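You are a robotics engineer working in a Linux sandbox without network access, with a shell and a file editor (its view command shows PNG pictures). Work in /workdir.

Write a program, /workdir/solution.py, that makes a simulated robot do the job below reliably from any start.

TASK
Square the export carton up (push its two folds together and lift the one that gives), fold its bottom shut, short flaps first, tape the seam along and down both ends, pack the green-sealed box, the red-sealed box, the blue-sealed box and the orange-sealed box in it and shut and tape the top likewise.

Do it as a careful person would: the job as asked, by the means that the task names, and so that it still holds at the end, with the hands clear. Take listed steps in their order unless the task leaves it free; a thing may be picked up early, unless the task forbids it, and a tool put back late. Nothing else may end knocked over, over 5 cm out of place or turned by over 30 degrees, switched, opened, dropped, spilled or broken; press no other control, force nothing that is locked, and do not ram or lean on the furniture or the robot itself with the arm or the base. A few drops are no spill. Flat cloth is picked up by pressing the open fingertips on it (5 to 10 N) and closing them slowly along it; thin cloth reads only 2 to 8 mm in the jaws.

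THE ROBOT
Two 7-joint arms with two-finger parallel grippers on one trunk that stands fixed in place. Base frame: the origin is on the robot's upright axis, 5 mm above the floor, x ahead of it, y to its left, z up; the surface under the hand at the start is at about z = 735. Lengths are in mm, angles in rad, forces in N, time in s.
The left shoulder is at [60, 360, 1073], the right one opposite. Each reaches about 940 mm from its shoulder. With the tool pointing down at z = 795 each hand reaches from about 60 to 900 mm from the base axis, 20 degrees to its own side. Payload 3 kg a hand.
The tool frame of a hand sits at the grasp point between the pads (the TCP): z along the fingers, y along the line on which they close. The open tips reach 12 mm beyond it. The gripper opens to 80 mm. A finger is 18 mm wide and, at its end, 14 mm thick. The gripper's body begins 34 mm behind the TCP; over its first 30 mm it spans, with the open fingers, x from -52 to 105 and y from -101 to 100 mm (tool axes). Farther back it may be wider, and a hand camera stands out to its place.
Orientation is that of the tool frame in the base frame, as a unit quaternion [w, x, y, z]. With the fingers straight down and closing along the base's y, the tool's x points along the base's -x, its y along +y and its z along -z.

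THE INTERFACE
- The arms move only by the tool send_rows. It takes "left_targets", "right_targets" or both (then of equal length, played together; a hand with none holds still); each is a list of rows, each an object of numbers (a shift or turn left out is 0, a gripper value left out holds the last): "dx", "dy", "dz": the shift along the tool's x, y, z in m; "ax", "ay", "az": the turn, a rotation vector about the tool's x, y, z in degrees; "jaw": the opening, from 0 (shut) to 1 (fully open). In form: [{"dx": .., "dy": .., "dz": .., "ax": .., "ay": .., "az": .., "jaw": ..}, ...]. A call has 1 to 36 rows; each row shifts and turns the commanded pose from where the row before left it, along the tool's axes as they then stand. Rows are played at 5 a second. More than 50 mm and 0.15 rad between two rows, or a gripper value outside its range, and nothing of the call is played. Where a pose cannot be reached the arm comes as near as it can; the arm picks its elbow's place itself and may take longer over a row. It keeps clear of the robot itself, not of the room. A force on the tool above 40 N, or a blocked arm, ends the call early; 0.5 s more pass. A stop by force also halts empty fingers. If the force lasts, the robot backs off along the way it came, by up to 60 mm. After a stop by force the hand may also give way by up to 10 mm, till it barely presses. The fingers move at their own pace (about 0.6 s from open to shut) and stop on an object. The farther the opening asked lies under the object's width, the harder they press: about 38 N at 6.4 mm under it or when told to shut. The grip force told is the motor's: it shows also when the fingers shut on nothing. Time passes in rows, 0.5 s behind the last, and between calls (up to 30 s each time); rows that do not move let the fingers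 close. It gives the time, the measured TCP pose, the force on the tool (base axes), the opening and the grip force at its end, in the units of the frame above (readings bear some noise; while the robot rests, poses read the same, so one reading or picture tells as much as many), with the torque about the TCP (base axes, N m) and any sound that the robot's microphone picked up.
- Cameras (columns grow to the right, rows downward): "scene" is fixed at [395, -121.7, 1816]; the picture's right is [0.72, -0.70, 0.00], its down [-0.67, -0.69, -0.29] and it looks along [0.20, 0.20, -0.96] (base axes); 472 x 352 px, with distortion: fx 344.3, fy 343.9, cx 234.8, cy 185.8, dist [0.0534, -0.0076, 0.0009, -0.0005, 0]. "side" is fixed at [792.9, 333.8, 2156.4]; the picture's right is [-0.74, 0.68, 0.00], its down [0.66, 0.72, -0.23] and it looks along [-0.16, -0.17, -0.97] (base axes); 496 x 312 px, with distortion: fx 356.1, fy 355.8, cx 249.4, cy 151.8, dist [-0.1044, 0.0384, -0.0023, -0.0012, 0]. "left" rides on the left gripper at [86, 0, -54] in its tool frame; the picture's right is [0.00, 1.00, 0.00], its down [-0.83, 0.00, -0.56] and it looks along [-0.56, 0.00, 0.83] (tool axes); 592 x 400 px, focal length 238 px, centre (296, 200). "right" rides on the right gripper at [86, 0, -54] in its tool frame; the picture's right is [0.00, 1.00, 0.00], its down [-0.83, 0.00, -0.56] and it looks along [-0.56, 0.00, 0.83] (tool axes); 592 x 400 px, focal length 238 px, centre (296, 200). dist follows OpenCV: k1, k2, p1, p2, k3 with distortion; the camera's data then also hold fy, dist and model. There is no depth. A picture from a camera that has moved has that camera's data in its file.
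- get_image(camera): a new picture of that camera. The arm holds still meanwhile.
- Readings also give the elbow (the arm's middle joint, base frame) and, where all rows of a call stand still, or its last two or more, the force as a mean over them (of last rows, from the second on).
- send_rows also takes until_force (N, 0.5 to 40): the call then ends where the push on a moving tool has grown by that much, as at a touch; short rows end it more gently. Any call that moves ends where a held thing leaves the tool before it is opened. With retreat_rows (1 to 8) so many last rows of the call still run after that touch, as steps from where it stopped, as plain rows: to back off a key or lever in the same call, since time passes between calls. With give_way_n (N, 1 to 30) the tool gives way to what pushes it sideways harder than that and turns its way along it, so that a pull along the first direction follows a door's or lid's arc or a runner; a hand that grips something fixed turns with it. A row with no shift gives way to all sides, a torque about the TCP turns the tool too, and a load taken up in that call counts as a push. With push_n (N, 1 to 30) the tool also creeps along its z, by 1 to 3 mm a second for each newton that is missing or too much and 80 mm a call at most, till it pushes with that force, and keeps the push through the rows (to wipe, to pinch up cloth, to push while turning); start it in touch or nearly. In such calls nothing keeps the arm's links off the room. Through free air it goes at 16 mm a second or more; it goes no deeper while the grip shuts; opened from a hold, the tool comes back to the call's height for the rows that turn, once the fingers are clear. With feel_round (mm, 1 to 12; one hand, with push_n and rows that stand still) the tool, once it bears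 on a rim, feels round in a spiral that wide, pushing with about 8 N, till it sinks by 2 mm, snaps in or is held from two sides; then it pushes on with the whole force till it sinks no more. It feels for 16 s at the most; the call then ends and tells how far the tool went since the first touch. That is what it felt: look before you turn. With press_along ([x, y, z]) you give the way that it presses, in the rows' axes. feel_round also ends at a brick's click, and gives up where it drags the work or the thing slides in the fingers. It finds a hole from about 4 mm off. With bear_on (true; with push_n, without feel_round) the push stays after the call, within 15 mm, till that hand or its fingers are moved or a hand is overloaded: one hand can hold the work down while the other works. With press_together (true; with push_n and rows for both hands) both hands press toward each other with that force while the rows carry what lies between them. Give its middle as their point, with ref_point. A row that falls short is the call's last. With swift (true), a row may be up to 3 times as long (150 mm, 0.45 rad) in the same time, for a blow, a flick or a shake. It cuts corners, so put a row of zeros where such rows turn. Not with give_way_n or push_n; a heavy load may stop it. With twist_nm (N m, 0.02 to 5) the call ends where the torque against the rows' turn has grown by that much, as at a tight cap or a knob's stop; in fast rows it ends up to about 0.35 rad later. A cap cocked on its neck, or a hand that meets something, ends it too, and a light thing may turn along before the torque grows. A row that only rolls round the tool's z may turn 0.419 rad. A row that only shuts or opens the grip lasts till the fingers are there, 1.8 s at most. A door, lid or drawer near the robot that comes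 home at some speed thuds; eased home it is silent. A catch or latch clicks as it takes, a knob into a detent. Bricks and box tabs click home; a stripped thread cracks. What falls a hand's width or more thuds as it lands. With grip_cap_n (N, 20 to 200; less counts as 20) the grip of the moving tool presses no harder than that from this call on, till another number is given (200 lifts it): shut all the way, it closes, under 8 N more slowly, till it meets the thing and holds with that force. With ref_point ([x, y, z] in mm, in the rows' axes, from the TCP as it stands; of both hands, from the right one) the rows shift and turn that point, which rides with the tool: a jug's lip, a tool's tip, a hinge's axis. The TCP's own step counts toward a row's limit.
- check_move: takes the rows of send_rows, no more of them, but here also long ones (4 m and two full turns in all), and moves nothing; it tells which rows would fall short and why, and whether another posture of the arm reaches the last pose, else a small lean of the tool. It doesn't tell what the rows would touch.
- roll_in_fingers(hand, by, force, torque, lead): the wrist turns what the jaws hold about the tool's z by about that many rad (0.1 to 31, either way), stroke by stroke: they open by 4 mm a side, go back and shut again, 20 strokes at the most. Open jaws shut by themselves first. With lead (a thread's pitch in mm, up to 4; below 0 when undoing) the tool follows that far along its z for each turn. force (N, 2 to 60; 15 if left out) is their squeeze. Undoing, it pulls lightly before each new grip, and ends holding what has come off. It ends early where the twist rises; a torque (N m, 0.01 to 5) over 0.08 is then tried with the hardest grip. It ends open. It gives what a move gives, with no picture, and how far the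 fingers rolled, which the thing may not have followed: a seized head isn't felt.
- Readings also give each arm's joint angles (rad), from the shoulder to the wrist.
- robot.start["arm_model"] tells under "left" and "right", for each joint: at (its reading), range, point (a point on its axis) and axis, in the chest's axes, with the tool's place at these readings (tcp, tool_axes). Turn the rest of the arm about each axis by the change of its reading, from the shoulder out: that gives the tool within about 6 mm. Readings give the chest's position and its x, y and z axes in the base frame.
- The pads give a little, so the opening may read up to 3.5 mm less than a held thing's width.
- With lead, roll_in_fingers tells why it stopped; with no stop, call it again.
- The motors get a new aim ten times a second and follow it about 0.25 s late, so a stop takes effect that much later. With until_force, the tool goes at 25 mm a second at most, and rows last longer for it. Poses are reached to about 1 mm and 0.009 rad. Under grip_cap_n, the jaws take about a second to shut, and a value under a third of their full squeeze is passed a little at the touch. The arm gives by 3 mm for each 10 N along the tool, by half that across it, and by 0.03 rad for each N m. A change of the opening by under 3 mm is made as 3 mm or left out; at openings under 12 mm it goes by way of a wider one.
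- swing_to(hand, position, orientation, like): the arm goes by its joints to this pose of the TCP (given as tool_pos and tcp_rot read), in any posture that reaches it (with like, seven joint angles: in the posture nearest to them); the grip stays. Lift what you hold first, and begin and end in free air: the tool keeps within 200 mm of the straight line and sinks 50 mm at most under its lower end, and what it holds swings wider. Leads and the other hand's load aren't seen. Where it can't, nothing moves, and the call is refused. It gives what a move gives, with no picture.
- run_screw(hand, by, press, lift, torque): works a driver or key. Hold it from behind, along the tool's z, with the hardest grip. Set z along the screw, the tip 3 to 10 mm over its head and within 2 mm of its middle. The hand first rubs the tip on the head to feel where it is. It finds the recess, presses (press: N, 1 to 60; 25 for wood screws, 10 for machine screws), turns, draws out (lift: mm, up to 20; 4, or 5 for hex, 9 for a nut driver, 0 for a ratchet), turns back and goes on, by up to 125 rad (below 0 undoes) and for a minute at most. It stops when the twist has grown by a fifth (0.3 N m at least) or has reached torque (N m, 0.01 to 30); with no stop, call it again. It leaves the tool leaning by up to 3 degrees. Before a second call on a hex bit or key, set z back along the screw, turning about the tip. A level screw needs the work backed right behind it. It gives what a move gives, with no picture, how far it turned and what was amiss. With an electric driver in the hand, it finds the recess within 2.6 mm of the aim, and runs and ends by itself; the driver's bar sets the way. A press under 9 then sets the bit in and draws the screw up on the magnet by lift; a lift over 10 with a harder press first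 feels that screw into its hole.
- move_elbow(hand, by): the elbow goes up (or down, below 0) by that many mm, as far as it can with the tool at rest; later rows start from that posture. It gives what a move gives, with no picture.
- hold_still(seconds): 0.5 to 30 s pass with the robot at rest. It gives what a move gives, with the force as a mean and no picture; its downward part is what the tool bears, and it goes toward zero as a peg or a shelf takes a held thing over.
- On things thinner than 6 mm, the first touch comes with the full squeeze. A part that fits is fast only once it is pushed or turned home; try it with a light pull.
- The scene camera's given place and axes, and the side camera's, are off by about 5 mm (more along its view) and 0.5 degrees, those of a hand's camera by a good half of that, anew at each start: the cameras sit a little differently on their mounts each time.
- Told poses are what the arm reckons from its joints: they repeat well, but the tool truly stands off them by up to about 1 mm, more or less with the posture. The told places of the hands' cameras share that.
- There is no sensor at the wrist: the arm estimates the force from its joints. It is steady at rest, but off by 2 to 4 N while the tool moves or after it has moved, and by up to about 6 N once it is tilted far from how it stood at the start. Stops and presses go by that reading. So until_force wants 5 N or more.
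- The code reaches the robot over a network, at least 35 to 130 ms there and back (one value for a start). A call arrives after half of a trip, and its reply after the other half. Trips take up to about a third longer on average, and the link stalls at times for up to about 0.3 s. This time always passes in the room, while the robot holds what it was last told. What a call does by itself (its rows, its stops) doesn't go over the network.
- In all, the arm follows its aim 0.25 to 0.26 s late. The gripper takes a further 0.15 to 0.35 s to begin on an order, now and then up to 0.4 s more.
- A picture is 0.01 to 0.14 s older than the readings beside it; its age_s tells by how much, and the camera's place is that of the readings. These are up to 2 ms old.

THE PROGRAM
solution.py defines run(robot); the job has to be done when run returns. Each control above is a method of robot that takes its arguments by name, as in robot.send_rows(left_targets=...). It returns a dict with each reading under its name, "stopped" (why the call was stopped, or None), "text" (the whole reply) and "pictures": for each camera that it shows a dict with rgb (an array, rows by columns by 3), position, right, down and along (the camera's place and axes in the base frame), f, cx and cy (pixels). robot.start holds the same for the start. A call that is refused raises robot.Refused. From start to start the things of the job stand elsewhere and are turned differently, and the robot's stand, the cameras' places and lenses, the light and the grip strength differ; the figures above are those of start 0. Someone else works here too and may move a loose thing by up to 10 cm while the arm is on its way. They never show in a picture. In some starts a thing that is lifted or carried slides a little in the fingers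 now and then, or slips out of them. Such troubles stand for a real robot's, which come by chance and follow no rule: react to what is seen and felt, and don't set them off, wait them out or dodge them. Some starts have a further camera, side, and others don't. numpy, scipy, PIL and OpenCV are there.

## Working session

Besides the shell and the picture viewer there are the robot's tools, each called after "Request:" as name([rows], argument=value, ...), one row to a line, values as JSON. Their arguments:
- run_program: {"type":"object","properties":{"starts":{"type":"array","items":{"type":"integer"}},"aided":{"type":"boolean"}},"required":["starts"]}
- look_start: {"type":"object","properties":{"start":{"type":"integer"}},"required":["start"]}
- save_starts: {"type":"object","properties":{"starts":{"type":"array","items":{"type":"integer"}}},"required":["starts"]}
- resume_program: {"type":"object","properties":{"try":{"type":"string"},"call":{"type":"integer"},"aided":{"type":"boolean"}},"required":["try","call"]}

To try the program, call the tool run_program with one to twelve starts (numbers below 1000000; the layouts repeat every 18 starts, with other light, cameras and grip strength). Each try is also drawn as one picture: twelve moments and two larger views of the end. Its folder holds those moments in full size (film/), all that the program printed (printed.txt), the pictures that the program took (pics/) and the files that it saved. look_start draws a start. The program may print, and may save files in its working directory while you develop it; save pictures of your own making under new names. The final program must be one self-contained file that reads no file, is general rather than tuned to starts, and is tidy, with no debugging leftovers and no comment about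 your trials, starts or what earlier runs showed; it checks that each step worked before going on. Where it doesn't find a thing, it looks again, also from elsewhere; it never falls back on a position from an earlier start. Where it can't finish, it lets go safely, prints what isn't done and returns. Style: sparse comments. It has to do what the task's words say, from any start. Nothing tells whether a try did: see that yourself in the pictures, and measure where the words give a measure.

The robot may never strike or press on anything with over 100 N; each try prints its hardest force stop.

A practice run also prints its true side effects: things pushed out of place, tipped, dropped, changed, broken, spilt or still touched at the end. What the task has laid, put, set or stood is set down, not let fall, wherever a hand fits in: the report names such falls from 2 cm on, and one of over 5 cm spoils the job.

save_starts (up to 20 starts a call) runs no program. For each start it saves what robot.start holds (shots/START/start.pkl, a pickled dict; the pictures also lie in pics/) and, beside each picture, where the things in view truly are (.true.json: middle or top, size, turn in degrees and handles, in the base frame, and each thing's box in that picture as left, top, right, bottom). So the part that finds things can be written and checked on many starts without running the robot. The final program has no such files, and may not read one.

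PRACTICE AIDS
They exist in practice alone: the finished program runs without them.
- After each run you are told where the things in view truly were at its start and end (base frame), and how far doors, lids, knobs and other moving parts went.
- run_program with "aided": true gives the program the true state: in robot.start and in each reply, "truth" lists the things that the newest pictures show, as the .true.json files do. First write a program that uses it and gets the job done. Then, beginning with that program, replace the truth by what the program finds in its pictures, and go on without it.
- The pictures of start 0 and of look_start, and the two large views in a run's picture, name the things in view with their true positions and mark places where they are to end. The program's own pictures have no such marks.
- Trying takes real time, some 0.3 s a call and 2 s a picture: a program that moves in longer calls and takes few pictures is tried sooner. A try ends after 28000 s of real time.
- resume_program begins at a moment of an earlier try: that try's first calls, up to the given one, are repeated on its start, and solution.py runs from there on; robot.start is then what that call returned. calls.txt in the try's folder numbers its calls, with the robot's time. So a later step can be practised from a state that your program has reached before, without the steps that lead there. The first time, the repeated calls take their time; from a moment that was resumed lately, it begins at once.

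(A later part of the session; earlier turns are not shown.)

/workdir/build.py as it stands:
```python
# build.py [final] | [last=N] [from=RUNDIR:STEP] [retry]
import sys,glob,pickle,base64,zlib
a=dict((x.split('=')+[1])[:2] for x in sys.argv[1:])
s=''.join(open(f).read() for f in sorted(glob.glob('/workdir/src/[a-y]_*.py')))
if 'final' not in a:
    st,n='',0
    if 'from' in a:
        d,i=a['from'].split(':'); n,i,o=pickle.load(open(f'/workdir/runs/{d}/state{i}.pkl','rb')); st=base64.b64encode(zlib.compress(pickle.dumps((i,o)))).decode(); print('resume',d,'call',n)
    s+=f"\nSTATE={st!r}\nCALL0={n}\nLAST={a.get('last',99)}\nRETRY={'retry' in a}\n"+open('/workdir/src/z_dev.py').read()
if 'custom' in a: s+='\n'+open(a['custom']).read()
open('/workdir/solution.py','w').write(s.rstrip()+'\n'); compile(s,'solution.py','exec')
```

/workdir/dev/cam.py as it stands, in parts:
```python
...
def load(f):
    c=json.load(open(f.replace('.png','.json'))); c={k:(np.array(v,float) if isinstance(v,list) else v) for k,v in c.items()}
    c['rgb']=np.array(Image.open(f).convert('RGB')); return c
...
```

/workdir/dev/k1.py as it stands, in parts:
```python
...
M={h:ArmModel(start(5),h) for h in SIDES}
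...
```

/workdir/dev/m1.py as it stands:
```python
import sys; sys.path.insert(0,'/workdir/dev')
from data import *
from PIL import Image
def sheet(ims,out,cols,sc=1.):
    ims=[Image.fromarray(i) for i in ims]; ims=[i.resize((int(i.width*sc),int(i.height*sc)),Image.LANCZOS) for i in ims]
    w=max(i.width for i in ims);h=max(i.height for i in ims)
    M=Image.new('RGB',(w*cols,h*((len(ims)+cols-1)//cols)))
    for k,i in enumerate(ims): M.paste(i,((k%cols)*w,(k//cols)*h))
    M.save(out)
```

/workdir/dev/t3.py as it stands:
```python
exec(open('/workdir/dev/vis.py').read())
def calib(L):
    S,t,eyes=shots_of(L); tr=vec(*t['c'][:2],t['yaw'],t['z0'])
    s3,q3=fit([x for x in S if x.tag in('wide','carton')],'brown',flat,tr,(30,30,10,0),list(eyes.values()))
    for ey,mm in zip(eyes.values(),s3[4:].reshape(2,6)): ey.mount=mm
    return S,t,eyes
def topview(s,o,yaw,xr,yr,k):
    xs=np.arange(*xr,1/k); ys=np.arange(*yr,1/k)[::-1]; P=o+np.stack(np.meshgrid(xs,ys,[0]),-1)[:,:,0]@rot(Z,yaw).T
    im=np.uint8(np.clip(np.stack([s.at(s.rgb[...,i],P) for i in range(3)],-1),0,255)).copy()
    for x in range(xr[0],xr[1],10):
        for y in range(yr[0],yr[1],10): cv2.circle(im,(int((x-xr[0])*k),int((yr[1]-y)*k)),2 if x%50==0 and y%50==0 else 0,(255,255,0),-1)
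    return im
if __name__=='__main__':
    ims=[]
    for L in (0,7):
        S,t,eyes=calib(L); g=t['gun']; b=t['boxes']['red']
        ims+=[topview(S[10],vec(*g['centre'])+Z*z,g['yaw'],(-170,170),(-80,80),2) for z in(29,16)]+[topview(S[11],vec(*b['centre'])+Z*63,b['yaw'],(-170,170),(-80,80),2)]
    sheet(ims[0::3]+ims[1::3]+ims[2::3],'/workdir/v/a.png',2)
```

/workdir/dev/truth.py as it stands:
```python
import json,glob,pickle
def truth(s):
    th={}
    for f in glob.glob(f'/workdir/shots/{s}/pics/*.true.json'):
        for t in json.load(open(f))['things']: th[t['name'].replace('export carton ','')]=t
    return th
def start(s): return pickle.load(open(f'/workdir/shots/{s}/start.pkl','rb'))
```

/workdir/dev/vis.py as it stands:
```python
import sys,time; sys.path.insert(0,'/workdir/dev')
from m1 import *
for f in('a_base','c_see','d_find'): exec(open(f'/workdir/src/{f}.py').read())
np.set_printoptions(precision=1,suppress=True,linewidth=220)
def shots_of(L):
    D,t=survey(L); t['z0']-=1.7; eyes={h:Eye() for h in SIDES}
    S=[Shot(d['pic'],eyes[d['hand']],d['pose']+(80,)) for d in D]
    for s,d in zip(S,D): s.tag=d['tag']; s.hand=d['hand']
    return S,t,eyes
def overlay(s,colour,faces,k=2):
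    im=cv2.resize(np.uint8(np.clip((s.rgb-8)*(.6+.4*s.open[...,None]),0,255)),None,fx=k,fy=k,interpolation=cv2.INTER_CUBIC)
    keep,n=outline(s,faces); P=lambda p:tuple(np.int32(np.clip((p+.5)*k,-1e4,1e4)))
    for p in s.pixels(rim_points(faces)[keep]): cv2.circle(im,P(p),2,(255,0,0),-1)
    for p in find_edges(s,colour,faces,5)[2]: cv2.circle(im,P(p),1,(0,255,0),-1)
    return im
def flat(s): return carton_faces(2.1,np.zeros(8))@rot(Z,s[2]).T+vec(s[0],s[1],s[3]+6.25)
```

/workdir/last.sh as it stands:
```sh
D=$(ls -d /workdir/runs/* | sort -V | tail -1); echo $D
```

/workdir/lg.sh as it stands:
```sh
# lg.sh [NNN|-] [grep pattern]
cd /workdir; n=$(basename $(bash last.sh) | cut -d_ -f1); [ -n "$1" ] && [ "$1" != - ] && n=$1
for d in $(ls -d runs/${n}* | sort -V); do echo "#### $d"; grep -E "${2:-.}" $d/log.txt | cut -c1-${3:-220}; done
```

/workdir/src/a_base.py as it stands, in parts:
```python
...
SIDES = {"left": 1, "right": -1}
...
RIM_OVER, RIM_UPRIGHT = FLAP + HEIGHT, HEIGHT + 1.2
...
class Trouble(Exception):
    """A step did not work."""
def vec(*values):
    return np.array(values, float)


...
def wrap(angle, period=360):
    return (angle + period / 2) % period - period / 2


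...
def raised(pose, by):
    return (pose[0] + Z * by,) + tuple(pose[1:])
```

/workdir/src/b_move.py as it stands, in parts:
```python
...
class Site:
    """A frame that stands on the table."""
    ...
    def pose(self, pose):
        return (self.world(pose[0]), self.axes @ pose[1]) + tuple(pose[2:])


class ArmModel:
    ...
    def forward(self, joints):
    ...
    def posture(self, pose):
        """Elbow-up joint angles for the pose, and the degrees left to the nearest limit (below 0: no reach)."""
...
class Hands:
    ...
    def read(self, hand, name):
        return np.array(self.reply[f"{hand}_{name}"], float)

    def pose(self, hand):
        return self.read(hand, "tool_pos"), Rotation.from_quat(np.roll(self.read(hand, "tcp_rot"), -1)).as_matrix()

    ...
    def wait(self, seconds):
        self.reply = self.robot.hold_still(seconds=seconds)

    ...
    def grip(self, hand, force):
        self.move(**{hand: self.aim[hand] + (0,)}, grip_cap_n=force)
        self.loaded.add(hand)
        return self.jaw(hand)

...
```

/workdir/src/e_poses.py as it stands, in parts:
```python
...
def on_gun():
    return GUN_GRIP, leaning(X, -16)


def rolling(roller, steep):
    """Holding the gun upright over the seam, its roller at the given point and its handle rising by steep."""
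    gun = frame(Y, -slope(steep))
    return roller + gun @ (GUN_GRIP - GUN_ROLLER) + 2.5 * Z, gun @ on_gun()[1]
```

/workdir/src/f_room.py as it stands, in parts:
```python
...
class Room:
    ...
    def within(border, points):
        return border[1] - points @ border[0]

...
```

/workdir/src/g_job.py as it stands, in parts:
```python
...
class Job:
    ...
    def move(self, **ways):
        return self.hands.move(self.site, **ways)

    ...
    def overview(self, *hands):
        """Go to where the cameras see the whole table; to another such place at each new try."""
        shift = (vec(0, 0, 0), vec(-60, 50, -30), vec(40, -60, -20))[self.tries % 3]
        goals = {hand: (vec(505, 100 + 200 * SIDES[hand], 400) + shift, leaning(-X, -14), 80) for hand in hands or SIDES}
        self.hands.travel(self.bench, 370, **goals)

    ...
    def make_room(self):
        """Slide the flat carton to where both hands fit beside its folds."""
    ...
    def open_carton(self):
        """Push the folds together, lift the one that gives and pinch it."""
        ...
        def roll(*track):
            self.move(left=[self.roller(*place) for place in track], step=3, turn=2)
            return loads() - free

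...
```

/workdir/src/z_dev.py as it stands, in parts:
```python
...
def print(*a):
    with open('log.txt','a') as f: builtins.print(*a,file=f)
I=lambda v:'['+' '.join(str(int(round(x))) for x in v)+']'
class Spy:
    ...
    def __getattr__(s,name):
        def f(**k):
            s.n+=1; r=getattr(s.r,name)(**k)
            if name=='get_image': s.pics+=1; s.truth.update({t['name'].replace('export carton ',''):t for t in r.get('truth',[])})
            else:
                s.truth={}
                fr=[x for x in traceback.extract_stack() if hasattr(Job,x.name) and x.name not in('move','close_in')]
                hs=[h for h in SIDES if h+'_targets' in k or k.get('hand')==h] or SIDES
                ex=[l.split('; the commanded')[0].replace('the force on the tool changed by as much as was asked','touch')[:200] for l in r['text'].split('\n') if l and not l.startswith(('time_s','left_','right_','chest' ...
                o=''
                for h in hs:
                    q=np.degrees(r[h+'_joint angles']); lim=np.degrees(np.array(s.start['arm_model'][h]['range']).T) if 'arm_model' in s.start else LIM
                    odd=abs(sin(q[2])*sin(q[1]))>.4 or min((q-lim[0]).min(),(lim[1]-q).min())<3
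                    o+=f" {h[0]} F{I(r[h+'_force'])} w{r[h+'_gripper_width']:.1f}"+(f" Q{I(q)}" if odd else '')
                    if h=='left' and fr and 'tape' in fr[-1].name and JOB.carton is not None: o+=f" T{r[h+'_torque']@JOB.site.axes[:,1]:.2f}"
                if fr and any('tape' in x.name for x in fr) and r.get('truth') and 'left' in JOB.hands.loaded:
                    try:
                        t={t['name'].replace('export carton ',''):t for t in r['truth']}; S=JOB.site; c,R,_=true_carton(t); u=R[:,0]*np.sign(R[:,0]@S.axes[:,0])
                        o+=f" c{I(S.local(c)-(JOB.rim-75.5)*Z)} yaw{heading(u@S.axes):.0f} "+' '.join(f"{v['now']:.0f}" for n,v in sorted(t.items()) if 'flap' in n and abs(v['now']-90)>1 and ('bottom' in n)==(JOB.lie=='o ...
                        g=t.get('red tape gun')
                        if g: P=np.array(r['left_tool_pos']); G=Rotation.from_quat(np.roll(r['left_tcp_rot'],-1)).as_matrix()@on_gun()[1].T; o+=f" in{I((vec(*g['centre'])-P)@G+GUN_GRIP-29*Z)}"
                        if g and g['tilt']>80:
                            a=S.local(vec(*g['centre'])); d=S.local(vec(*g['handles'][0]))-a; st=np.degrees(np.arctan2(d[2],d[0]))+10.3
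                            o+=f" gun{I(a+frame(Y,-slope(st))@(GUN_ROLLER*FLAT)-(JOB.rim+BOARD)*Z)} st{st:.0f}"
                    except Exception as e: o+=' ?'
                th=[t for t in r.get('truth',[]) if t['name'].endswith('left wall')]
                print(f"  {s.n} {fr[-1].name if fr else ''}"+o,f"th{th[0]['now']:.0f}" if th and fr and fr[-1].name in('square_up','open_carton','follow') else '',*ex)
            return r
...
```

```bash
cd /workdir && cat dev/k1.py; cat dev/t6.py | head -40; ls shots | sort -n | tr '\n' ' '; python3 - <<'E'
import json,glob,numpy as np
for s in range(18):
    f=sorted(glob.glob(f'/workdir/shots/{s}/pics/*scene*.true.json'))
    if not f: continue
    t=json.load(open(f[0]))
    t=t if isinstance(t,list) else t.get('things',t)
    for x in t:
        if 'gun' in x['name']:
            c=x['centre']; print(s,np.round(c),x['yaw'],'az',round(np.degrees(np.arctan2(c[1]-360-17,c[0]-60-100)),1))
E
```

```text
import sys,time; sys.path.insert(0,'/workdir/dev')
from truth import start
for f in('a_base','b_move','e_poses'): exec(open(f'/workdir/src/{f}.py').read())
np.set_printoptions(precision=0,suppress=True,linewidth=220)
M={h:ArmModel(start(5),h) for h in SIDES}
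def keyposes():
    K=[]
    for rim,n in((RIM_OVER,'b'),(RIM_UPRIGHT,'t')):
        for h,k in SIDES.items():
            K+=[(n+'stv',h,station(k*Y,rim))]+[(n+f'in{a}',h,in_long_flap(rim,k,a)) for a in(0,-90)]+[(n+f'lo{a}',h,on_long_flap(rim,k,a)) for a in(-55,90)]+[(n+f'sh{a}',h,on_short_flap(rim,k,a,15*(a==0))) for a in((0,90,150) if n=='b' else (0,100))]+[(n+'shup',h,raised(on_short_flap(rim,k,0,15),50))]
        K+=[(n+'H1','right',holding_down(vec(55,0,rim),-45,30)),(n+'H2','right',holding_down(vec(0,-62,rim),-90,45))]+[(n+f'g{x},{z}','left',rolling(vec(x,0,rim+z),b)) for x,z,b in((-160,30,90),(-130,-70,92),(-104,7,92),(100,7,42),(115,-68,42),(150,-55,60))]
    for h,k in SIDES.items(): K+=[(f'flip{r},{z}',h,squeezing(k,vec(x,0,z),r,g)) for x,z,r,g in((0,280,0,50),(0,128,0,0),(30,300,0,0),(30,300,90,0),(30,300,180,0),(0,101,180,15),(0,300,180,50))]
    return K
if __name__=='__main__':
  K=keyposes()
  for c in((490,105),(490,190),(550,105),(550,190),(450,150),(520,260)):
    for yaw in(-25,-35,-45):
        s=Site(*c,yaw,740); r=[(M[h].posture(s.pose(p)),n,h) for n,h,p in K]; r.sort(key=lambda v:v[0][1])
        print(c,yaw,*[f'{h[0]}:{n}={q[1]:.0f}' for q,n,h in r[:9]])
  s=Site(490,105,-25,740)
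  for n,h,p in K:
    q,e=M[h].posture(s.pose(p))
    if e<20 or 'flip' in n: print(n,h,np.degrees(q),round(e))
__name__='x'; exec(open('/workdir/dev/t3.py').read())
from truth import start
for f in('b_move','e_poses','f_room'): exec(open(f'/workdir/src/{f}.py').read())
import lay2
np.set_printoptions(precision=0)
M={h:ArmModel(start(5),h) for h in SIDES}
_bp=best_place
def best_place(room,models,places,balls,poses,worth):
    t0=time.time(); b=_bp(room,models,places,balls,poses,worth); s=Site(*b,room.table)
    sp=[(round(models[h].posture(s.pose(p))[1]),h[0],i) for h in SIDES for i,p in enumerate(poses[h])]
    cl=[(round(room.clearance(hand_balls([p]),b[None])[0]),h[0],i) for h in SIDES for i,p in enumerate(poses[h])]+[(round(room.clearance(balls,b[None])[0]),'c',0)]
    print(' |',b,*min(cl),'q',*min(sp),f'{time.time()-t0:.0f}s',end=''); return b
ims=[]
for L in range(18):
    S,t,eyes=calib(L); z0=t['z0']; tr=vec(*t['c'][:2],t['yaw'],z0); g=t['gun'] or dict(centre=[790,560],yaw=10)
    room=Room(S[:2]+S[5:7]+S[8:],z0,flat(tr),Site(*g['centre'][:2],g['yaw'],z0),Site(*t['stand']['centre'][:2],t['stand']['yaw'],z0))
    print(L,end=''); o=opening_place(room,M,tr[:3]); w=work_place(room,M); q=squaring_place(room,M,w); print()
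    im=lay2.tile(L)[0]
    lay2.rbox(im,o,(359,301),o[2],(255,255,0)); lay2.rbox(im,w,(216,156),w[2],(255,0,0)); lay2.rbox(im,q,(330,301),q[2],(0,255,255))
    for i,j in zip(*np.nonzero(room.others==0)): cv2.circle(im,lay2.P((150+10*i,-600+10*j)),0,(255,0,0))
    for n,d in(room.front,room.wall): cv2.line(im,lay2.P(n*d+np.cross(Z,n)*1500),lay2.P(n*d-np.cross(Z,n)*1500),(0,0,0))
    ims.append(im)
sheet(ims,'/workdir/v/a.png',4)
0 1 2 3 4 5 6 7 8 9 10 11 12 13 14 15 16 17 0 [667. 492. 764.] 3.0 az 12.8
3 [629. 495. 777.] 15.0 az 14.1
6 [819. 391. 772.] -1.0 az 1.2
7 [573. 388. 777.] 17.0 az 1.5
13 [791. 467. 762.] 18.0 az 8.1
15 [762. 443. 778.] 3.0 az 6.3
```

```bash
cd /workdir && cat dev/truth.py; cat dev/t3.py | head -30; ls dev; grep -h "see_gun" runs/065_start2/log.txt | head -3
```

```text
import json,glob,pickle
def truth(s):
    th={}
    for f in glob.glob(f'/workdir/shots/{s}/pics/*.true.json'):
        for t in json.load(open(f))['things']: th[t['name'].replace('export carton ','')]=t
    return th
def start(s): return pickle.load(open(f'/workdir/shots/{s}/start.pkl','rb'))
exec(open('/workdir/dev/vis.py').read())
def calib(L):
    S,t,eyes=shots_of(L); tr=vec(*t['c'][:2],t['yaw'],t['z0'])
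    s3,q3=fit([x for x in S if x.tag in('wide','carton')],'brown',flat,tr,(30,30,10,0),list(eyes.values()))
    for ey,mm in zip(eyes.values(),s3[4:].reshape(2,6)): ey.mount=mm
    return S,t,eyes
def topview(s,o,yaw,xr,yr,k):
    xs=np.arange(*xr,1/k); ys=np.arange(*yr,1/k)[::-1]; P=o+np.stack(np.meshgrid(xs,ys,[0]),-1)[:,:,0]@rot(Z,yaw).T
    im=np.uint8(np.clip(np.stack([s.at(s.rgb[...,i],P) for i in range(3)],-1),0,255)).copy()
    for x in range(xr[0],xr[1],10):
        for y in range(yr[0],yr[1],10): cv2.circle(im,(int((x-xr[0])*k),int((yr[1]-y)*k)),2 if x%50==0 and y%50==0 else 0,(255,255,0),-1)
    return im
if __name__=='__main__':
    ims=[]
    for L in (0,7):
        S,t,eyes=calib(L); g=t['gun']; b=t['boxes']['red']
        ims+=[topview(S[10],vec(*g['centre'])+Z*z,g['yaw'],(-170,170),(-80,80),2) for z in(29,16)]+[topview(S[11],vec(*b['centre'])+Z*63,b['yaw'],(-170,170),(-80,80),2)]
    sheet(ims[0::3]+ims[1::3]+ims[2::3],'/workdir/v/a.png',2)
c1.py
cam.py
col.py
data.py
fl.py
k1.py
kin.py
lay.py
lay2.py
lib0.py
m1.py
ov.py
pk.py
sq.py
su.py
survey_run.py
t1.py
t2.py
t3.py
t4.py
t5.py
t6.py
tc.py
tp.py
truth.py
tu.py
vis.py
* see_gun p9 m0.95 [574.3 515.1 -12.5] err [-0.5 -1.  -0.5] z29.1
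* see_gun p10 m0.76 [573.4 516.2 -12.1] err [-1.6 -0.1 -0.1] z29.1
* see_gun p38 m0.79 [573.7 516.1 -12.1] err [-1.3 -0.1 -0.1] z29.1
```

```bash
cd /workdir && cat dev/vis.py | head -30; cat > dev/g1.py <<'E'
__name__='x'; exec(open('/workdir/dev/t3.py').read())
import pickle
T={}
for L in range(18):
    S,t,eyes=shots_of(L); T[L]=t
pickle.dump(T,open('/workdir/dev/T.pkl','wb'))
E
python3 dev/g1.py; cat > dev/g2.py <<'E'
__name__='x'; exec(open('/workdir/dev/k1.py').read())
import pickle
T=pickle.load(open('/workdir/dev/T.pkl','rb'))
for L,t in T.items():
    g=t['gun']
    if not g: print(L,None); continue
    s=Site(*g['centre'][:2],g['yaw'],t['z0'])
    q,sp=M['left'].posture(s.pose(on_gun())); el=M['left'].forward(q)[2][3]
    print(L,np.round(g['centre']),g['yaw'],np.degrees(q),round(sp),el)
for w in ((450,40,-28),(465,120,-24),(500,200,-16)):
  s=Site(*w,740)
  for x,z,b in((-126,-70,98),(-104,7,92),(100,7,42),(118,-68,42)):
    q,sp=M['left'].posture(s.pose(rolling(vec(x,0,RIM_OVER+z),b))); print(w,x,z,np.degrees(q),round(sp))
m=M['left']; print(m.points, m.axes.round(2), np.degrees(m.rest), m.tool)
E
python3 dev/g2.py
```

```text
import sys,time; sys.path.insert(0,'/workdir/dev')
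from m1 import *
for f in('a_base','c_see','d_find'): exec(open(f'/workdir/src/{f}.py').read())
np.set_printoptions(precision=1,suppress=True,linewidth=220)
def shots_of(L):
    D,t=survey(L); t['z0']-=1.7; eyes={h:Eye() for h in SIDES}
    S=[Shot(d['pic'],eyes[d['hand']],d['pose']+(80,)) for d in D]
    for s,d in zip(S,D): s.tag=d['tag']; s.hand=d['hand']
    return S,t,eyes
def overlay(s,colour,faces,k=2):
    im=cv2.resize(np.uint8(np.clip((s.rgb-8)*(.6+.4*s.open[...,None]),0,255)),None,fx=k,fy=k,interpolation=cv2.INTER_CUBIC)
    keep,n=outline(s,faces); P=lambda p:tuple(np.int32(np.clip((p+.5)*k,-1e4,1e4)))
    for p in s.pixels(rim_points(faces)[keep]): cv2.circle(im,P(p),2,(255,0,0),-1)
    for p in find_edges(s,colour,faces,5)[2]: cv2.circle(im,P(p),1,(0,255,0),-1)
    return im
def flat(s): return carton_faces(2.1,np.zeros(8))@rot(Z,s[2]).T+vec(s[0],s[1],s[3]+6.25)
0 [667. 492. 763.] 3.0 [  -7.   36.    0.  126.   31.    2. -215.] -6 [ 309.  391. 1282.]
1 [613. 652. 767.] 12.0 [-23.  35.   0. 125.  38.   5. 132.] -13 [ 290.  458. 1284.]
2 [575. 516. 766.] -12.0 [-10.  29.   0. 135.  74.   6.  85.] 34 [ 280.  399. 1311.]
3 [529. 484. 765.] 15.0 [ -11.   26.    0.  153.    4.  -15. -180.] 18 [ 268.  401. 1321.]
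4 [660. 407. 761.] 15.0 [  -7.   35.    0.  127.  -44.    3. -128.] 36 [ 307.  392. 1284.]
5 [656. 533. 761.] 20.0 [ -18.   36.    0.  126.  -24.    2. -153.] 35 [ 301.  436. 1279.]
6 [819. 391. 763.] -1.0 [  -1.   50.    0.   96.    2.   18. -184.] 25 [ 356.  366. 1211.]
7 [573. 388. 768.] 17.0 [  12.   29.    0.  141.   58.   -9. -210.] -21 [ 282.  312. 1308.]
8 [710. 557. 777.] 7.0 [ -15.   39.    0.  117.   14.    9. -201.] 8 [ 313.  427. 1268.]
9 [691. 525. 778.] -9 [-12.  36.   0. 120.  34.  10. 127.] -8 [ 307.  413. 1280.]
10 None
11 [565. 633. 773.] 18.0 [ -32.   30.    0.  139.  -20.   -6. -174.] -24 [ 255.  483. 1304.]
12 [662. 577. 768.] 7.0 [ -16.   36.    0.  123.   28.    5. -217.] -8 [ 304.  429. 1279.]
13 [791. 467. 764.] 18.0 [  -7.   48.    0.  100.  -11.   17. -159.] 50 [ 348.  394. 1223.]
14 [612. 469. 769.] -10.0 [ -4.  30.   0. 133.  65.   4. 102.] 17 [ 289.  374. 1305.]
15 [762. 443. 773.] 3.0 [  -5.   42.    0.  110.    3.   12. -185.] 24 [ 333.  385. 1250.]
16 [637. 465. 773.] -7.0 [ -4.  31.   0. 131.  52.   4. 117.] 2 [ 294.  374. 1301.]
17 [763. 443. 766.] -3.0 [  -5.   43.    0.  109.   11.   12. -199.] 10 [ 336.  385. 1246.]
(450, 40, -28) -126 -70 [  10.  -30.    0.  162.   68.   91. -143.] 12
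(450, 40, -28) -104 7 [  11.  -29.    0.  150.   68.   95. -127.] 24
(450, 40, -28) 100 7 [ 19.  47.   0.  61.  73. 107. -63.] 26
(450, 40, -28) 118 -68 [ 19.  56.   0.  54.  72. 105. -66.] 20
(465, 120, -24) -126 -70 [  -6.  -31.    0.  162.   60.   99. -146.] 12
(465, 120, -24) -104 7 [  -3.  -30.    0.  151.   62.  103. -130.] 23
(465, 120, -24) 100 7 [ 11.  42.   0.  68.  70. 110. -67.] 34
(465, 120, -24) 118 -68 [ 11.  51.   0.  63.  69. 108. -70.] 29
(500, 200, -16) -126 -70 [ -18.  -28.    0.  160.   57.  101. -148.] 14
(500, 200, -16) -104 7 [ -15.  -28.    0.  149.   60.  106. -131.] 25
(500, 200, -16) 100 7 [  1.  43.   0.  66.  70. 111. -67.] 31
(500, 200, -16) 118 -68 [  1.  52.   0.  61.  69. 110. -70.] 26
[[  60.  360. 1073.]
 [  60.  360. 1073.]
 [  58.  360. 1389.]
 [ 140.  346. 1390.]
 [ 517.  282. 1302.]
 [ 517.  282. 1302.]
 [ 604.  268. 1195.]] [[ 0.  0. -1.]
 [ 0.  1.  0.]
 [ 0. -0. -1.]
 [ 0.  1.  0.]
 [-1.  0.  0.]
 [ 0.  1.  0.]
 [ 0. -0.  1.]] [  7.  -0.   2. 115.   0.  65.  10.] [ 604.  268. 1095.]
```

```bash
cd /workdir && cat > dev/g3.py <<'E'
__name__='x'; exec(open('/workdir/dev/k1.py').read())
import pickle
T=pickle.load(open('/workdir/dev/T.pkl','rb'))
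def jac(m,q,pose):
    tool,turn,points,axes=m.forward(q)
    miss=np.r_[(pose[0]-tool)/300,Rotation.from_matrix(pose[1]@turn.T).as_rotvec()]
    return np.r_[np.cross(axes,tool-points).T/300,axes.T],miss
def solve(m,q,pose,n=30):
    q=q.copy()
    for _ in range(n):
        J,e=jac(m,q,pose)
        if abs(e).max()<1e-4: break
        s=J.T@np.linalg.solve(J@J.T+1e-4*np.eye(6),e); q+=s/max(1,abs(s).max()/.3)
    return q
def manifold(m,pose,n=14,d=.2):
    q0=solve(m,m.posture(pose)[0],pose); out=[q0]
    for sg in(1,-1):
        q=q0; v=np.linalg.svd(jac(m,q,pose)[0])[2][-1]*sg
        for i in range(n):
            for k in range(4):
                w=np.linalg.svd(jac(m,q,pose)[0])[2][-1]; v=w*np.sign(w@v); q=solve(m,q+v*d/4,pose)
            out=out+[q] if sg>0 else [q]+out
    return out
if len(sys.argv)>1:
  m=M['left']
  for L in map(int,sys.argv[1:]):
    g=T[L]['gun']; s=Site(*g['centre'][:2],g['yaw'],T[L]['z0']); print(L,g['centre'],g['yaw'])
    for q in manifold(m,s.pose(on_gun()),8,.35):
        P=m.forward(q)[2]; d=np.degrees(q); d[6]=wrap(d[6]+150)-150; print('  ',d,P[2],P[3],P[4])
E
python3 dev/g3.py 2 11 1
```

```text
2 [575.0, 516.0, 766.0] -12.0
   [  66.   90.  -74.  137.  118.   78. -267.] [ 188.   71. 1074.] [ 261.  104. 1051.] [454. 434. 963.]
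   [  62.   77.  -71.  136.  112.   67. -272.] [ 206.   90. 1147.] [ 278.  121. 1120.] [461. 432. 965.]
   [  56.   64.  -66.  135.  106.   55. -275.] [ 219.  125. 1213.] [ 290.  155. 1182.] [466. 432. 966.]
   [  49.   52.  -59.  134.  101.   44. -278.] [ 225.  173. 1266.] [ 296.  199. 1232.] [470. 431. 968.]
   [  39.   43.  -49.  134.   96.   33. -280.] [ 227.  224. 1305.] [ 297.  248. 1268.] [472. 431. 968.]
   [  28.   36.  -38.  133.   91.   25. -281.] [ 225.  273. 1328.] [ 295.  293. 1290.] [474. 431. 969.]
   [  15.   32.  -25.  134.   86.   18. -280.] [ 220.  316. 1342.] [ 291.  333. 1302.] [473. 431. 968.]
   [   3.   29.  -12.  134.   81.   12. -279.] [ 215.  353. 1348.] [ 286.  368. 1308.] [471. 431. 968.]
   [ -10.   29.    0.  135.   74.    6. -275.] [ 209.  386. 1350.] [ 280.  399. 1311.] [466. 432. 966.]
   [ -21.   29.   11.  136.   65.    2. -269.] [ 202.  415. 1350.] [ 273.  427. 1311.] [457. 433. 964.]
   [ -29.   29.   18.  139.   52.   -2. -259.] [ 194.  436. 1349.] [ 266.  448. 1310.] [443. 438. 960.]
   [ -34.   30.   21.  141.   37.   -4. -247.] [ 188.  448. 1348.] [ 260.  462. 1310.] [427. 447. 955.]
   [ -37.   30.   21.  142.   22.   -4. -234.] [ 184.  455. 1348.] [ 255.  472. 1309.] [413. 459. 950.]
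   [ -39.   30.   20.  143.    7.   -5. -222.] [ 182.  459. 1347.] [ 251.  480. 1309.] [403. 475. 946.]
   [ -41.   30.   18.  143.   -9.   -5. -209.] [ 180.  463. 1346.] [ 248.  488. 1307.] [395. 493. 943.]
   [ -42.   31.   17.  142.  -24.   -4. -196.] [ 179.  468. 1345.] [ 245.  497. 1305.] [392. 512. 941.]
   [ -45.   31.   17.  141.  -39.   -3. -184.] [ 176.  476. 1343.] [ 241.  507. 1301.] [393. 531. 940.]
11 [565.0, 633.0, 773.0] 18.0
   [  13.   37.  -32.  129.   83.   17. -253.] [ 244.  316. 1326.] [ 309.  346. 1284.] [480. 499. 965.]
   [   2.   33.  -20.  130.   76.   10. -250.] [ 234.  355. 1337.] [ 299.  382. 1294.] [476. 499. 964.]
   [ -10.   31.   -9.  131.   66.    5. -245.] [ 222.  388. 1343.] [ 289.  412. 1300.] [468. 500. 962.]
   [ -19.   31.   -1.  133.   54.    1. -236.] [ 212.  412. 1345.] [ 279.  437. 1303.] [456. 502. 959.]
   [ -26.   30.    4.  135.   40.   -1. -225.] [ 203.  429. 1346.] [ 270.  454. 1305.] [440. 509. 955.]
   [ -30.   30.    6.  137.   25.   -3. -213.] [ 197.  439. 1347.] [ 263.  466. 1306.] [425. 519. 952.]
   [ -33.   30.    7.  138.   10.   -3. -200.] [ 192.  446. 1347.] [ 257.  476. 1306.] [412. 533. 950.]
   [ -35.   30.    6.  138.   -5.   -3. -187.] [ 189.  452. 1347.] [ 252.  486. 1306.] [402. 550. 948.]
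   [ -38.   30.    6.  137.  -20.   -3. -175.] [ 186.  458. 1346.] [ 247.  495. 1304.] [395. 568. 948.]
   [ -42.   31.    7.  136.  -36.   -2. -162.] [ 181.  468. 1344.] [ 241.  507. 1302.] [393. 587. 949.]
   [ -47.   32.   11.  134.  -50.    0. -150.] [ 174.  482. 1342.] [ 232.  522. 1299.] [395. 605. 951.]
   [ -55.   33.   18.  131.  -63.    4. -141.] [ 160.  502. 1337.] [ 218.  542. 1294.] [399. 619. 954.]
   [ -65.   36.   27.  130.  -74.    9. -134.] [ 138.  529. 1328.] [ 198.  567. 1285.] [403. 628. 955.]
   [ -76.   41.   39.  129.  -82.   16. -130.] [ 109.  561. 1312.] [ 171.  596. 1270.] [405. 633. 957.]
   [ -87.   48.   49.  128.  -89.   25. -129.] [  74.  594. 1285.] [ 139.  627. 1244.] [406. 635. 957.]
   [ -95.   58.   58.  129.  -96.   35. -130.] [  35.  625. 1243.] [ 103.  655. 1206.] [406. 634. 957.]
   [-102.   69.   66.  129. -102.   47. -132.] [  -3.  648. 1186.] [  68.  676. 1155.] [404. 631. 956.]
1 [613.0, 652.0, 767.0] 12.0
   [  45.   85.  -73.  121.  110.   67. -249.] [ 284.  138. 1098.] [ 341.  193. 1075.] [510. 528. 957.]
   [  40.   73.  -67.  120.  103.   56. -252.] [ 292.  166. 1165.] [ 348.  218. 1134.] [514. 527. 959.]
   [  34.   62.  -59.  119.   96.   45. -254.] [ 292.  206. 1222.] [ 348.  253. 1185.] [517. 527. 959.]
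   [  26.   52.  -49.  119.   89.   35. -255.] [ 286.  252. 1266.] [ 342.  295. 1223.] [517. 527. 959.]
   [  16.   45.  -39.  120.   81.   26. -253.] [ 276.  299. 1295.] [ 334.  336. 1250.] [516. 527. 959.]
   [   5.   40.  -27.  120.   72.   19. -250.] [ 264.  341. 1314.] [ 323.  374. 1266.] [511. 528. 958.]
   [  -5.   37.  -16.  122.   63.   13. -245.] [ 251.  378. 1324.] [ 312.  407. 1276.] [504. 529. 956.]
   [ -15.   36.   -7.  123.   51.    8. -238.] [ 239.  408. 1329.] [ 300.  435. 1281.] [493. 532. 953.]
   [ -23.   35.    0.  125.   38.    5. -228.] [ 228.  431. 1331.] [ 290.  458. 1284.] [480. 539. 950.]
   [ -29.   35.    5.  127.   23.    3. -217.] [ 218.  449. 1332.] [ 280.  476. 1284.] [466. 549. 947.]
   [ -35.   35.    7.  127.    8.    2. -205.] [ 210.  463. 1331.] [ 271.  492. 1284.] [454. 562. 944.]
   [ -39.   36.   10.  127.   -7.    2. -193.] [ 202.  476. 1330.] [ 263.  507. 1283.] [445. 578. 942.]
   [ -44.   36.   12.  127.  -22.    3. -181.] [ 194.  490. 1328.] [ 253.  523. 1280.] [439. 596. 942.]
   [ -50.   38.   16.  125.  -37.    5. -170.] [ 184.  507. 1324.] [ 243.  540. 1275.] [437. 613. 942.]
   [ -57.   39.   22.  123.  -51.    8. -159.] [ 170.  528. 1317.] [ 228.  561. 1268.] [438. 628. 943.]
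   [ -65.   43.   30.  121.  -63.   13. -151.] [ 149.  555. 1305.] [ 209.  585. 1257.] [440. 640. 945.]
   [ -75.   48.   40.  120.  -74.   20. -146.] [ 121.  586. 1286.] [ 184.  613. 1239.] [443. 648. 946.]
```

```bash
cd /workdir && cat > dev/c1.py <<'E'
def custom(job):
    h=job.hands; r=h.robot
    def Q(t): print('   #',t,I(np.degrees(h.read('left','joint angles'))),I(h.read('left','elbow')),h.reply['time_s'])
    Q('start'); print(job.room.wall,job.room.front,job.gun)
    rest=Site(*job.gun,job.table)
    job.overview('left'); Q('ov')
    p=rest.pose(raised(on_gun(),150))
    def swing(p,like):
        h.reply=r.swing_to(hand='left',position=p[0].tolist(),orientation=np.roll(Rotation.from_matrix(p[1]).as_quat(),1).tolist(),like=np.radians(like).tolist()); h.aim['left']=p[:2]; print(h.reply['text'][:300] if h.reply['stopped'] else '')
    swing(p,[-40,10,17,142,-24,0,-196]); Q('swung')
    for i in range(3): h.move(left=p); Q('1 row')
    h.move(left=[p]*3); Q('3 rows')
    h.move(left=p+(0,)); Q('shut')
    h.wait(2); Q('wait')
    h.reply=r.move_elbow(hand='left',by=100); Q('elbow up'); print(h.reply['text'][:200])
    p=rest.pose(raised(on_gun(),50))
    swing(p,[-40,25,17,142,-24,-4,-200]); Q('swung')
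    h.move(left=p+(50,)); Q('open')
    for z in(25,0): h.move(rest,left=raised(on_gun(),z)); Q('down')
    h.grip('left',200); Q('grip')
    for z in(20,50,90): h.move(rest,left=raised(on_gun(),z),step=45); Q('up')
E
python3 build.py from=065_start2:9 custom=dev/c1.py; grep -n "Q\[\|Trying" runs/065_start3/log.txt | cut -c1-200 | head -20; sed -n '/== 4/,/Trying/p' runs/065_start3/log.txt | cut -c1-200
```

```text
resume 065_start2 call 109
49:Trying to square the carton up: stopped in row 32 (left hand): the force on the tool passed its limit at 40 N (the readings are from after the stop); the commanded pose is now the measured one
54:Trying to square the carton up: stopped in row 2 (left hand): the arm was blocked (forearm on something outside); the commanded pose is now the measured one
72:  78 press_on_carton l F[1 0 0] w0.0 Q[70 -36 -52 146 -26 66 -17] r F[-1 -1 0] w0.0  the left forearm leant on something, up to 30 N stopped in row 11 (left hand): the arm was blocked (forearm on s
73:Trying to square the carton up: stopped in row 11 (left hand): the arm was blocked (forearm on something outside); the commanded pose is now the measured one
74:  79 back_off l F[1 2 -1] w0.0 Q[66 -35 -47 145 -23 68 -19] r F[0 -1 -1] w0.0  the left forearm leant on something, up to 63 N hardest press of base, trunk or arm so far: 62 N stopped in row 3 (lef
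75:  80 back_off l F[0 1 0] w0.0 Q[65 -37 -44 140 -21 75 -19] r F[0 -2 -1] w0.0  hardest press of base, trunk or arm so far: 62 N
79:Trying to square the carton up: stopped in row 10 (left hand): the arm was blocked (forearm on something outside); the commanded pose is now the measured one
== 4 square the carton up call 26 t 49.5 [510.  40. -12.]
  27 overview l F[-1 0 0] w80.0 r F[-2 0 0] w80.0 
* see_carton p14 m1.00 [ 678.6  183.1 -102.1    2.4    0. ] [0 0 0 0 0 0 0 0] err [-1.1 -0.1 -0. ] th2 z6.1 
  30 press_on_carton l F[0 0 0] w0.0 
* see_carton p16 m0.90 [ 678.3  182.6 -102.2    1.8    0. ] [0 0 0 0 0 0 0 0] err [-0.7 -0.2  0.1] th2 z6.3 
  33 press_on_carton l F[0 0 1] w0.0 
  34 feel_down l F[0 0 2] w0.0  stopped in row 14 (left hand): touch
  35 make_room l F[5 0 6] w0.0 
  36 overview l F[0 0 -1] w80.0 r F[-1 -1 -2] w80.0 
* see_carton p18 m1.00 [ 572.1  182.7 -101.     2.3    0. ] [0 0 0 0 0 0 0 0] err [-0.9  0.3  0.1] th2 z6.3 
  39 open_carton l F[2 -1 0] w80.0 r F[-1 -1 -1] w60.1 th2
* see_carton p20 m0.99 [ 572.   182.  -100.9    2.2    0. ] [0 0 0 0 0 0 0 0] err [-0.2  0.3  0.2] th2 z6.3 
  42 open_carton l F[0 1 0] w80.0 r F[0 -1 -1] w60.1 th2
  43 open_carton l F[0 0 0] w80.0 r F[1 -1 -1] w60.1 th2
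  44 open_carton l F[7 34 1] w80.0 r F[-7 -35 0] w66.1 th2
  45 open_carton l F[4 12 2] w80.0 r F[-3 -8 5] w61.3 th62
  46 open_carton l F[1 -1 1] w80.0 r F[-1 -1 1] w60.3 th18
  47 open_carton r F[0 0 0] w56.5 th13
  48 open_carton l F[3 18 -1] w80.0 th14
  49 open_carton l F[2 15 -2] w80.0 r F[-1 -13 2] w55.6 th24
  50 open_carton l F[2 1 2] w80.0 r F[0 -2 2] w28.3 th28 stopped in row 32 (left hand): the force on the tool passed its limit at 40 N (the readings are from after the stop)
Trying to square the carton up: stopped in row 32 (left hand): the force on the tool passed its limit at 40 N (the readings are from after the stop); the commanded pose is now the measured one
```

Request:
resume_program(try="065_start2", call=109, aided=true)

```text
start 2: the program ran to its end; ended at 347 s after 17 calls; force stops 0; side effects: ship gun is still touched; picture: runs/066_start2/film.png
truly, at the start (base frame, mm): green-sealed box middle [384.0, -212.0, 802.0], turned -74.0 degrees; export carton inside top [536.0, 274.0, 814.0], turned -86.0 degrees; red-sealed box middle [440.0, -198.0, 802.0], turned -74.0 degrees; blue-sealed box middle [495.0, -180.0, 802.0], turned -74.0 degrees; orange-sealed box middle [552.0, -166.0, 802.0], turned -74.0 degrees; ribbed foam stand middle [468.0, -188.0, 752.0], turned -74.0 degrees; export carton left wall middle [603.0, 308.0, 743.0], turned to 2.0 degrees (shut 90.0, open 0.0); export carton back wall middle [614.0, 129.0, 746.0], turned to 178.0 degrees (shut 90.0, open 0.0); export carton left bottom flap middle [494.0, 301.0, 743.0], turned to 0.0 degrees (shut 90.0, open 0.0); export carton left top flap middle [713.0, 315.0, 743.0], turned to 0.0 degrees (shut 90.0, open 0.0); export carton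 front bottom flap middle [492.0, 271.0, 737.0], turned to 0.0 degrees (shut 90.0, open 0.0); export carton front top flap middle [719.0, 285.0, 737.0], turned to 0.0 degrees (shut 90.0, open 0.0); export carton back bottom flap middle [501.0, 122.0, 746.0], turned to 0.0 degrees (shut 90.0, open 0.0); export carton right wall middle [616.0, 98.0, 739.0], turned to 2.0 degrees (shut 90.0, open 0.0); export carton back top flap middle [728.0, 136.0, 746.0], turned to 0.0 degrees (shut 90.0, open 0.0); export carton right bottom flap middle [507.0, 92.0, 739.0], turned to -0.0 degrees (shut 90.0, open 0.0)
truly, at the end (base frame, mm): export carton middle [437.0, 47.0, 887.0], turned -21.0 degrees; green-sealed box middle [384.0, -212.0, 802.0], turned -74.0 degrees; export carton inside top [465.0, 118.0, 956.0], turned -21.0 degrees; red-sealed box middle [440.0, -198.0, 802.0], turned -74.0 degrees; blue-sealed box middle [495.0, -180.0, 802.0], turned -74.0 degrees; orange-sealed box middle [552.0, -166.0, 802.0], turned -74.0 degrees; red tape gun middle [576.0, 516.0, 855.0], turned -12.0 degrees; export carton front bottom flap middle [448.0, 74.0, 987.0], turned to 49.2 degrees (shut 90.0, open 0.0); export carton right bottom flap middle [529.0, 94.0, 960.0], turned to 87.0 degrees (shut 90.0, open 0.0); export carton left bottom flap middle [400.0, 143.0, 959.0], turned to 88.8 degrees (shut 90.0, open 0.0); export carton back bottom flap middle [481.0, 163.0, 986.0], turned to 51.0 degrees (shut 90.0, open 0.0); export carton right wall middle [564.0, 80.0, 887.0], turned to 90.0 degrees (shut 90.0, open 0.0); export carton left wall middle [365.0, 157.0, 887.0], turned to 90.0 degrees (shut 90.0, open 0.0); export carton back wall middle [492.0, 190.0, 887.0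], turned to 90.0 degrees (shut 90.0, open 0.0); export carton back top flap middle [492.0, 189.0, 773.0], turned to 1.6 degrees (shut 90.0, open 0.0); export carton front top flap middle [438.0, 48.0, 773.0], turned to 1.7 degrees (shut 90.0, open 0.0)
truly, parts that move: export carton left wall turns from 90 (shut) to 0 (open) degrees: 2 at the start, 2 to 135 on the way, 90 at the end; export carton back wall turns from 90 (shut) to 0 (open) degrees: 178 at the start, 45 to 178 on the way, 90 at the end; export carton left bottom flap turns from 90 (shut) to 0 (open) degrees: 0 at the start, 0 to 146.3 on the way, 88.8 at the end; export carton left top flap turns from 90 (shut) to 0 (open) degrees: 0 at the start, 0 to 1.4 on the way, 1.4 at the end; export carton front bottom flap turns from 90 (shut) to 0 (open) degrees: 0 at the start, -91 to 86.7 on the way, 49.2 at the end; export carton front top flap turns from 90 (shut) to 0 (open) degrees: 0 at the start, 0 to 1.7 on the way, 1.7 at the end; export carton back bottom flap turns from 90 (shut) to 0 (open) degrees: 0 at the start, -92.1 to 88.7 on the way, 51 at the end; export carton right wall turns from 90 (shut) to 0 (open) degrees: 2 at the start, 2 to 135 on the way, 90 at the end
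```

```bash
cd /workdir && bash lg.sh - '#|array|Trace|Error|stop|elbow'
```

```text
#### runs/066_start2
   # start [-15 -14 21 126 18 72 -112] [64 331 1398] 315.3
(array([0., 1., 0.]), np.float64(653.2209330061967)) (array([-1.,  0., -0.]), np.float64(-205.4620848762193)) [573.4 516.2 -12.1]
   # ov [-29 -13 33 119 7 86 1] [78 318 1396] 319.7
   # swung [-105 26 80 145 -43 23 -182] [98 529 1350] 324.7
   # 1 row [-105 26 80 145 -43 23 -182] [98 529 1350] 325.5
   # 1 row [-105 26 80 145 -43 23 -182] [98 529 1350] 326.2
   # 1 row [-105 26 80 145 -43 23 -182] [98 529 1350] 327.0
   # 3 rows [-105 26 80 145 -43 23 -182] [98 529 1350] 328.1
   # shut [-105 26 80 145 -43 23 -182] [98 529 1350] 332.7
   # wait [-105 26 80 145 -43 23 -182] [98 529 1350] 335.2
   # elbow up [-99 13 77 147 -12 17 -204] [126 461 1376] 336.6
   # swung [-56 24 30 145 -29 2 -193] [203 496 1333] 338.7
   # open [-56 24 30 145 -29 2 -193] [203 496 1333] 339.8
   # down [-49 27 22 143 -31 -1 -191] [223 499 1319] 340.6
   # down [-43 31 16 142 -33 -4 -189] [244 501 1303] 341.3
   # grip [-43 31 16 141 -33 -4 -189] [244 502 1303] 343.9
   # up [-48 28 21 143 -33 -1 -190] [227 501 1316] 345.4
   # up [-57 24 30 144 -31 3 -191] [201 499 1333] 346.3
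   # up [-74 21 48 146 -31 9 -191] [164 500 1350] 347.1
```

```bash
cd /workdir && sed -n '49,53p;270,275p' runs/065_start3/calls.txt | cut -c1-200; sed -n '270,275p' runs/065_start2/calls.txt | cut -c1-200; grep -E "^  27[0-5] " runs/065_start2/log.txt | cut -c1-250
python3 - <<'E'
import re
p='/workdir/src/z_dev.py'; s=open(p).read()
s=s.replace("""                o=''
                for h in hs:""","""                o=''
                with open('q.txt','a') as fq: builtins.print(s.n,name,fr[-1].name if fr else '',r['time_s'],*[I(np.degrees(r[h+'_joint angles']))+I(r[h+'_elbow'])+I(r[h+'_tool_pos']) for h in SIDES],file=fq)
                if getattr(JOB,'room',None):
                    P=JOB.hands.models['left'].forward(np.array(r['left_joint angles']))[2]; gap=JOB.room.within(JOB.room.wall,P[[2,3,4]])
                    if gap.min()<105: o+=f' WALL{I(gap)}'
                if name!='send_rows': o+=' '+name[:5]
                for h in hs:""")
s=s.replace("""not l.startswith(('time_s',""","""not l.startswith(('hardest','time_s',""")
open(p,'w').write(s)
E
cat > dev/c1.py <<'E'
def custom(job):
    h=job.hands; old=h.robot.r.send_rows
    print(job.room.wall)
    job.make_room()
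    class R:
        def __getattr__(s,n): return getattr(real,n)
        def send_rows(s,**k):
            n=len(k.get('left_targets',[]))
            if n<28 or spy.n<49: return real.send_rows(**k)
            for i in range(0,n,3):
                r=real.send_rows(**{a:(b[i:i+3] if 'targets' in a else b) for a,b in k.items()})
                print('  #',i,I(np.degrees(r['left_joint angles'])),I(r['left_force']),I(r['left_tool_pos']),I(np.degrees(r['right_joint angles'])),I(r['right_force']),r['stopped'],r['time_s'])
                if r['stopped']: break
            real.get_image(camera='scene'); real.get_image(camera='left'); raise Trouble('x')
    spy=h.robot; real=spy.r; spy.r=R()
    job.open_carton()
E
python3 build.py from=065_start3:4 custom=dev/c1.py
```

```text
49 100.6 s send_rows
50 107.6 s send_rows
51 112.6 s send_rows
52 118.8 s send_rows
53 118.8 s get_image
270 671.3 s get_image
271 675.5 s send_rows
272 682.5 s send_rows
273 685.6 s send_rows
274 688.8 s send_rows
275 688.9 s get_image
  271 fold_short_flaps l F[1 -2 -1] w60.0 r F[0 0 -1] w59.0  hardest press of base, trunk or arm so far: 51 N
  272 fold_short_flaps l F[-1 0 2] w60.0 r F[0 0 3] w59.0  hardest press of base, trunk or arm so far: 51 N stopped in row 31 (left hand): the force on the tool passed its limit at 40 N (the readings are from after the stop)
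  273 back_off l F[0 0 -1] w60.0 r F[-1 1 -2] w59.0  hardest press of base, trunk or arm so far: 51 N
  274 stations l F[1 -3 -1] w79.9 r F[-1 2 0] w79.9  hardest press of base, trunk or arm so far: 51 N
resume 065_start3 call 26
```

Request:
resume_program(try="065_start3", call=26, aided=true)

```text
start 3: the program ran to its end; ended at 113 s after 35 calls; force stops 0; side effects: ship right is still touched; ship back is still touched; picture: runs/067_start3/film.png
truly, at the start (base frame, mm): green-sealed box middle [678.0, -236.0, 815.0], turned -39.0 degrees; export carton inside top [626.0, 270.0, 827.0], turned -102.0 degrees; red-sealed box middle [716.0, -192.0, 815.0], turned -39.0 degrees; blue-sealed box middle [751.0, -146.0, 815.0], turned -39.0 degrees; orange-sealed box middle [789.0, -102.0, 815.0], turned -39.0 degrees; export carton front bottom flap middle [583.0, 279.0, 750.0], turned to 0.0 degrees (shut 90.0, open 0.0); export carton left bottom flap middle [593.0, 308.0, 757.0], turned to 0.0 degrees (shut 90.0, open 0.0); export carton back bottom flap middle [551.0, 133.0, 759.0], turned to 0.0 degrees (shut 90.0, open 0.0); export carton right bottom flap middle [548.0, 103.0, 753.0], turned to -0.0 degrees (shut 90.0, open 0.0); export carton left wall middle [700.0, 285.0, 757.0], turned to 2.0 degrees (shut 90.0, open 0.0); export carton back wall middle [662.0, 109.0, 759.0], turned to 178.0 degrees (shut 90.0, open 0.0); export carton right wall middle [656.0, 79.0, 753.0], turned to 2.0 degrees (shut 90.0, open 0.0); ribbed foam stand middle [732.0, -169.0, 765.0], turned -39.0 degrees; red tape gun middle [629.0, 495.0, 777.0], turned 15.0 degrees
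truly, at the end (base frame, mm): export carton middle [534.0, 139.0, 816.0], turned -99.0 degrees; green-sealed box middle [678.0, -236.0, 815.0], turned -39.0 degrees; export carton inside top [473.0, 198.0, 875.0], turned -99.0 degrees; red-sealed box middle [716.0, -192.0, 815.0], turned -39.0 degrees; blue-sealed box middle [751.0, -146.0, 815.0], turned -39.0 degrees; orange-sealed box middle [789.0, -102.0, 815.0], turned -39.0 degrees; export carton right wall middle [516.0, 29.0, 952.0], turned to 27.8 degrees (shut 90.0, open 0.0); export carton left wall middle [543.0, 193.0, 821.0], turned to 27.8 degrees (shut 90.0, open 0.0); export carton back wall middle [525.0, 83.0, 957.0], turned to 152.2 degrees (shut 90.0, open 0.0); export carton right bottom flap middle [408.0, 47.0, 951.0], turned to -0.0 degrees (shut 90.0, open 0.0); export carton right top flap middle [625.0, 11.0, 951.0], turned to 0.1 degrees (shut 90.0, open 0.0); export carton left top flap middle [652.0, 176.0, 821.0], turned to 0.0 degrees (shut 90.0, open 0.0); export carton left bottom flap middle [435.0, 211.0, 821.0], turned to 0.0 degrees (shut 90.0, open 0.0); export carton back bottom flap middle [413.0, 102.0, 956.0], turned to 0.0 degrees (shut 90.0, open 0.0); export carton back top flap middle [638.0, 65.0, 956.0], turned to 0.0 degrees (shut 90.0, open 0.0); export carton front top flap middle [647.0, 121.0, 816.0], turned to 0.4 degrees (shut 90.0, open 0.0)
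truly, parts that move: export carton front bottom flap turns from 90 (shut) to 0 (open) degrees: 0 at the start, 0 to 0.8 on the way, 0.8 at the end; export carton left bottom flap turns from 90 (shut) to 0 (open) degrees: 0 at the start, 0 to 0 on the way, 0 at the end; export carton back bottom flap turns from 90 (shut) to 0 (open) degrees: 0 at the start, 0 to 0 on the way, 0 at the end; export carton right bottom flap turns from 90 (shut) to 0 (open) degrees: -0 at the start, -0 to -0 on the way, -0 at the end; export carton left wall turns from 90 (shut) to 0 (open) degrees: 2 at the start, 2 to 62.5 on the way, 27.8 at the end; export carton back wall turns from 90 (shut) to 0 (open) degrees: 178 at the start, 117.5 to 178 on the way, 152.2 at the end; export carton right wall turns from 90 (shut) to 0 (open) degrees: 2 at the start, 2 to 27.8 on the way, 27.8 at the end; export carton back top flap turns from 90 (shut) to 0 (open) degrees: 0 at the start, 0 to 0 on the way, 0 at the end
```

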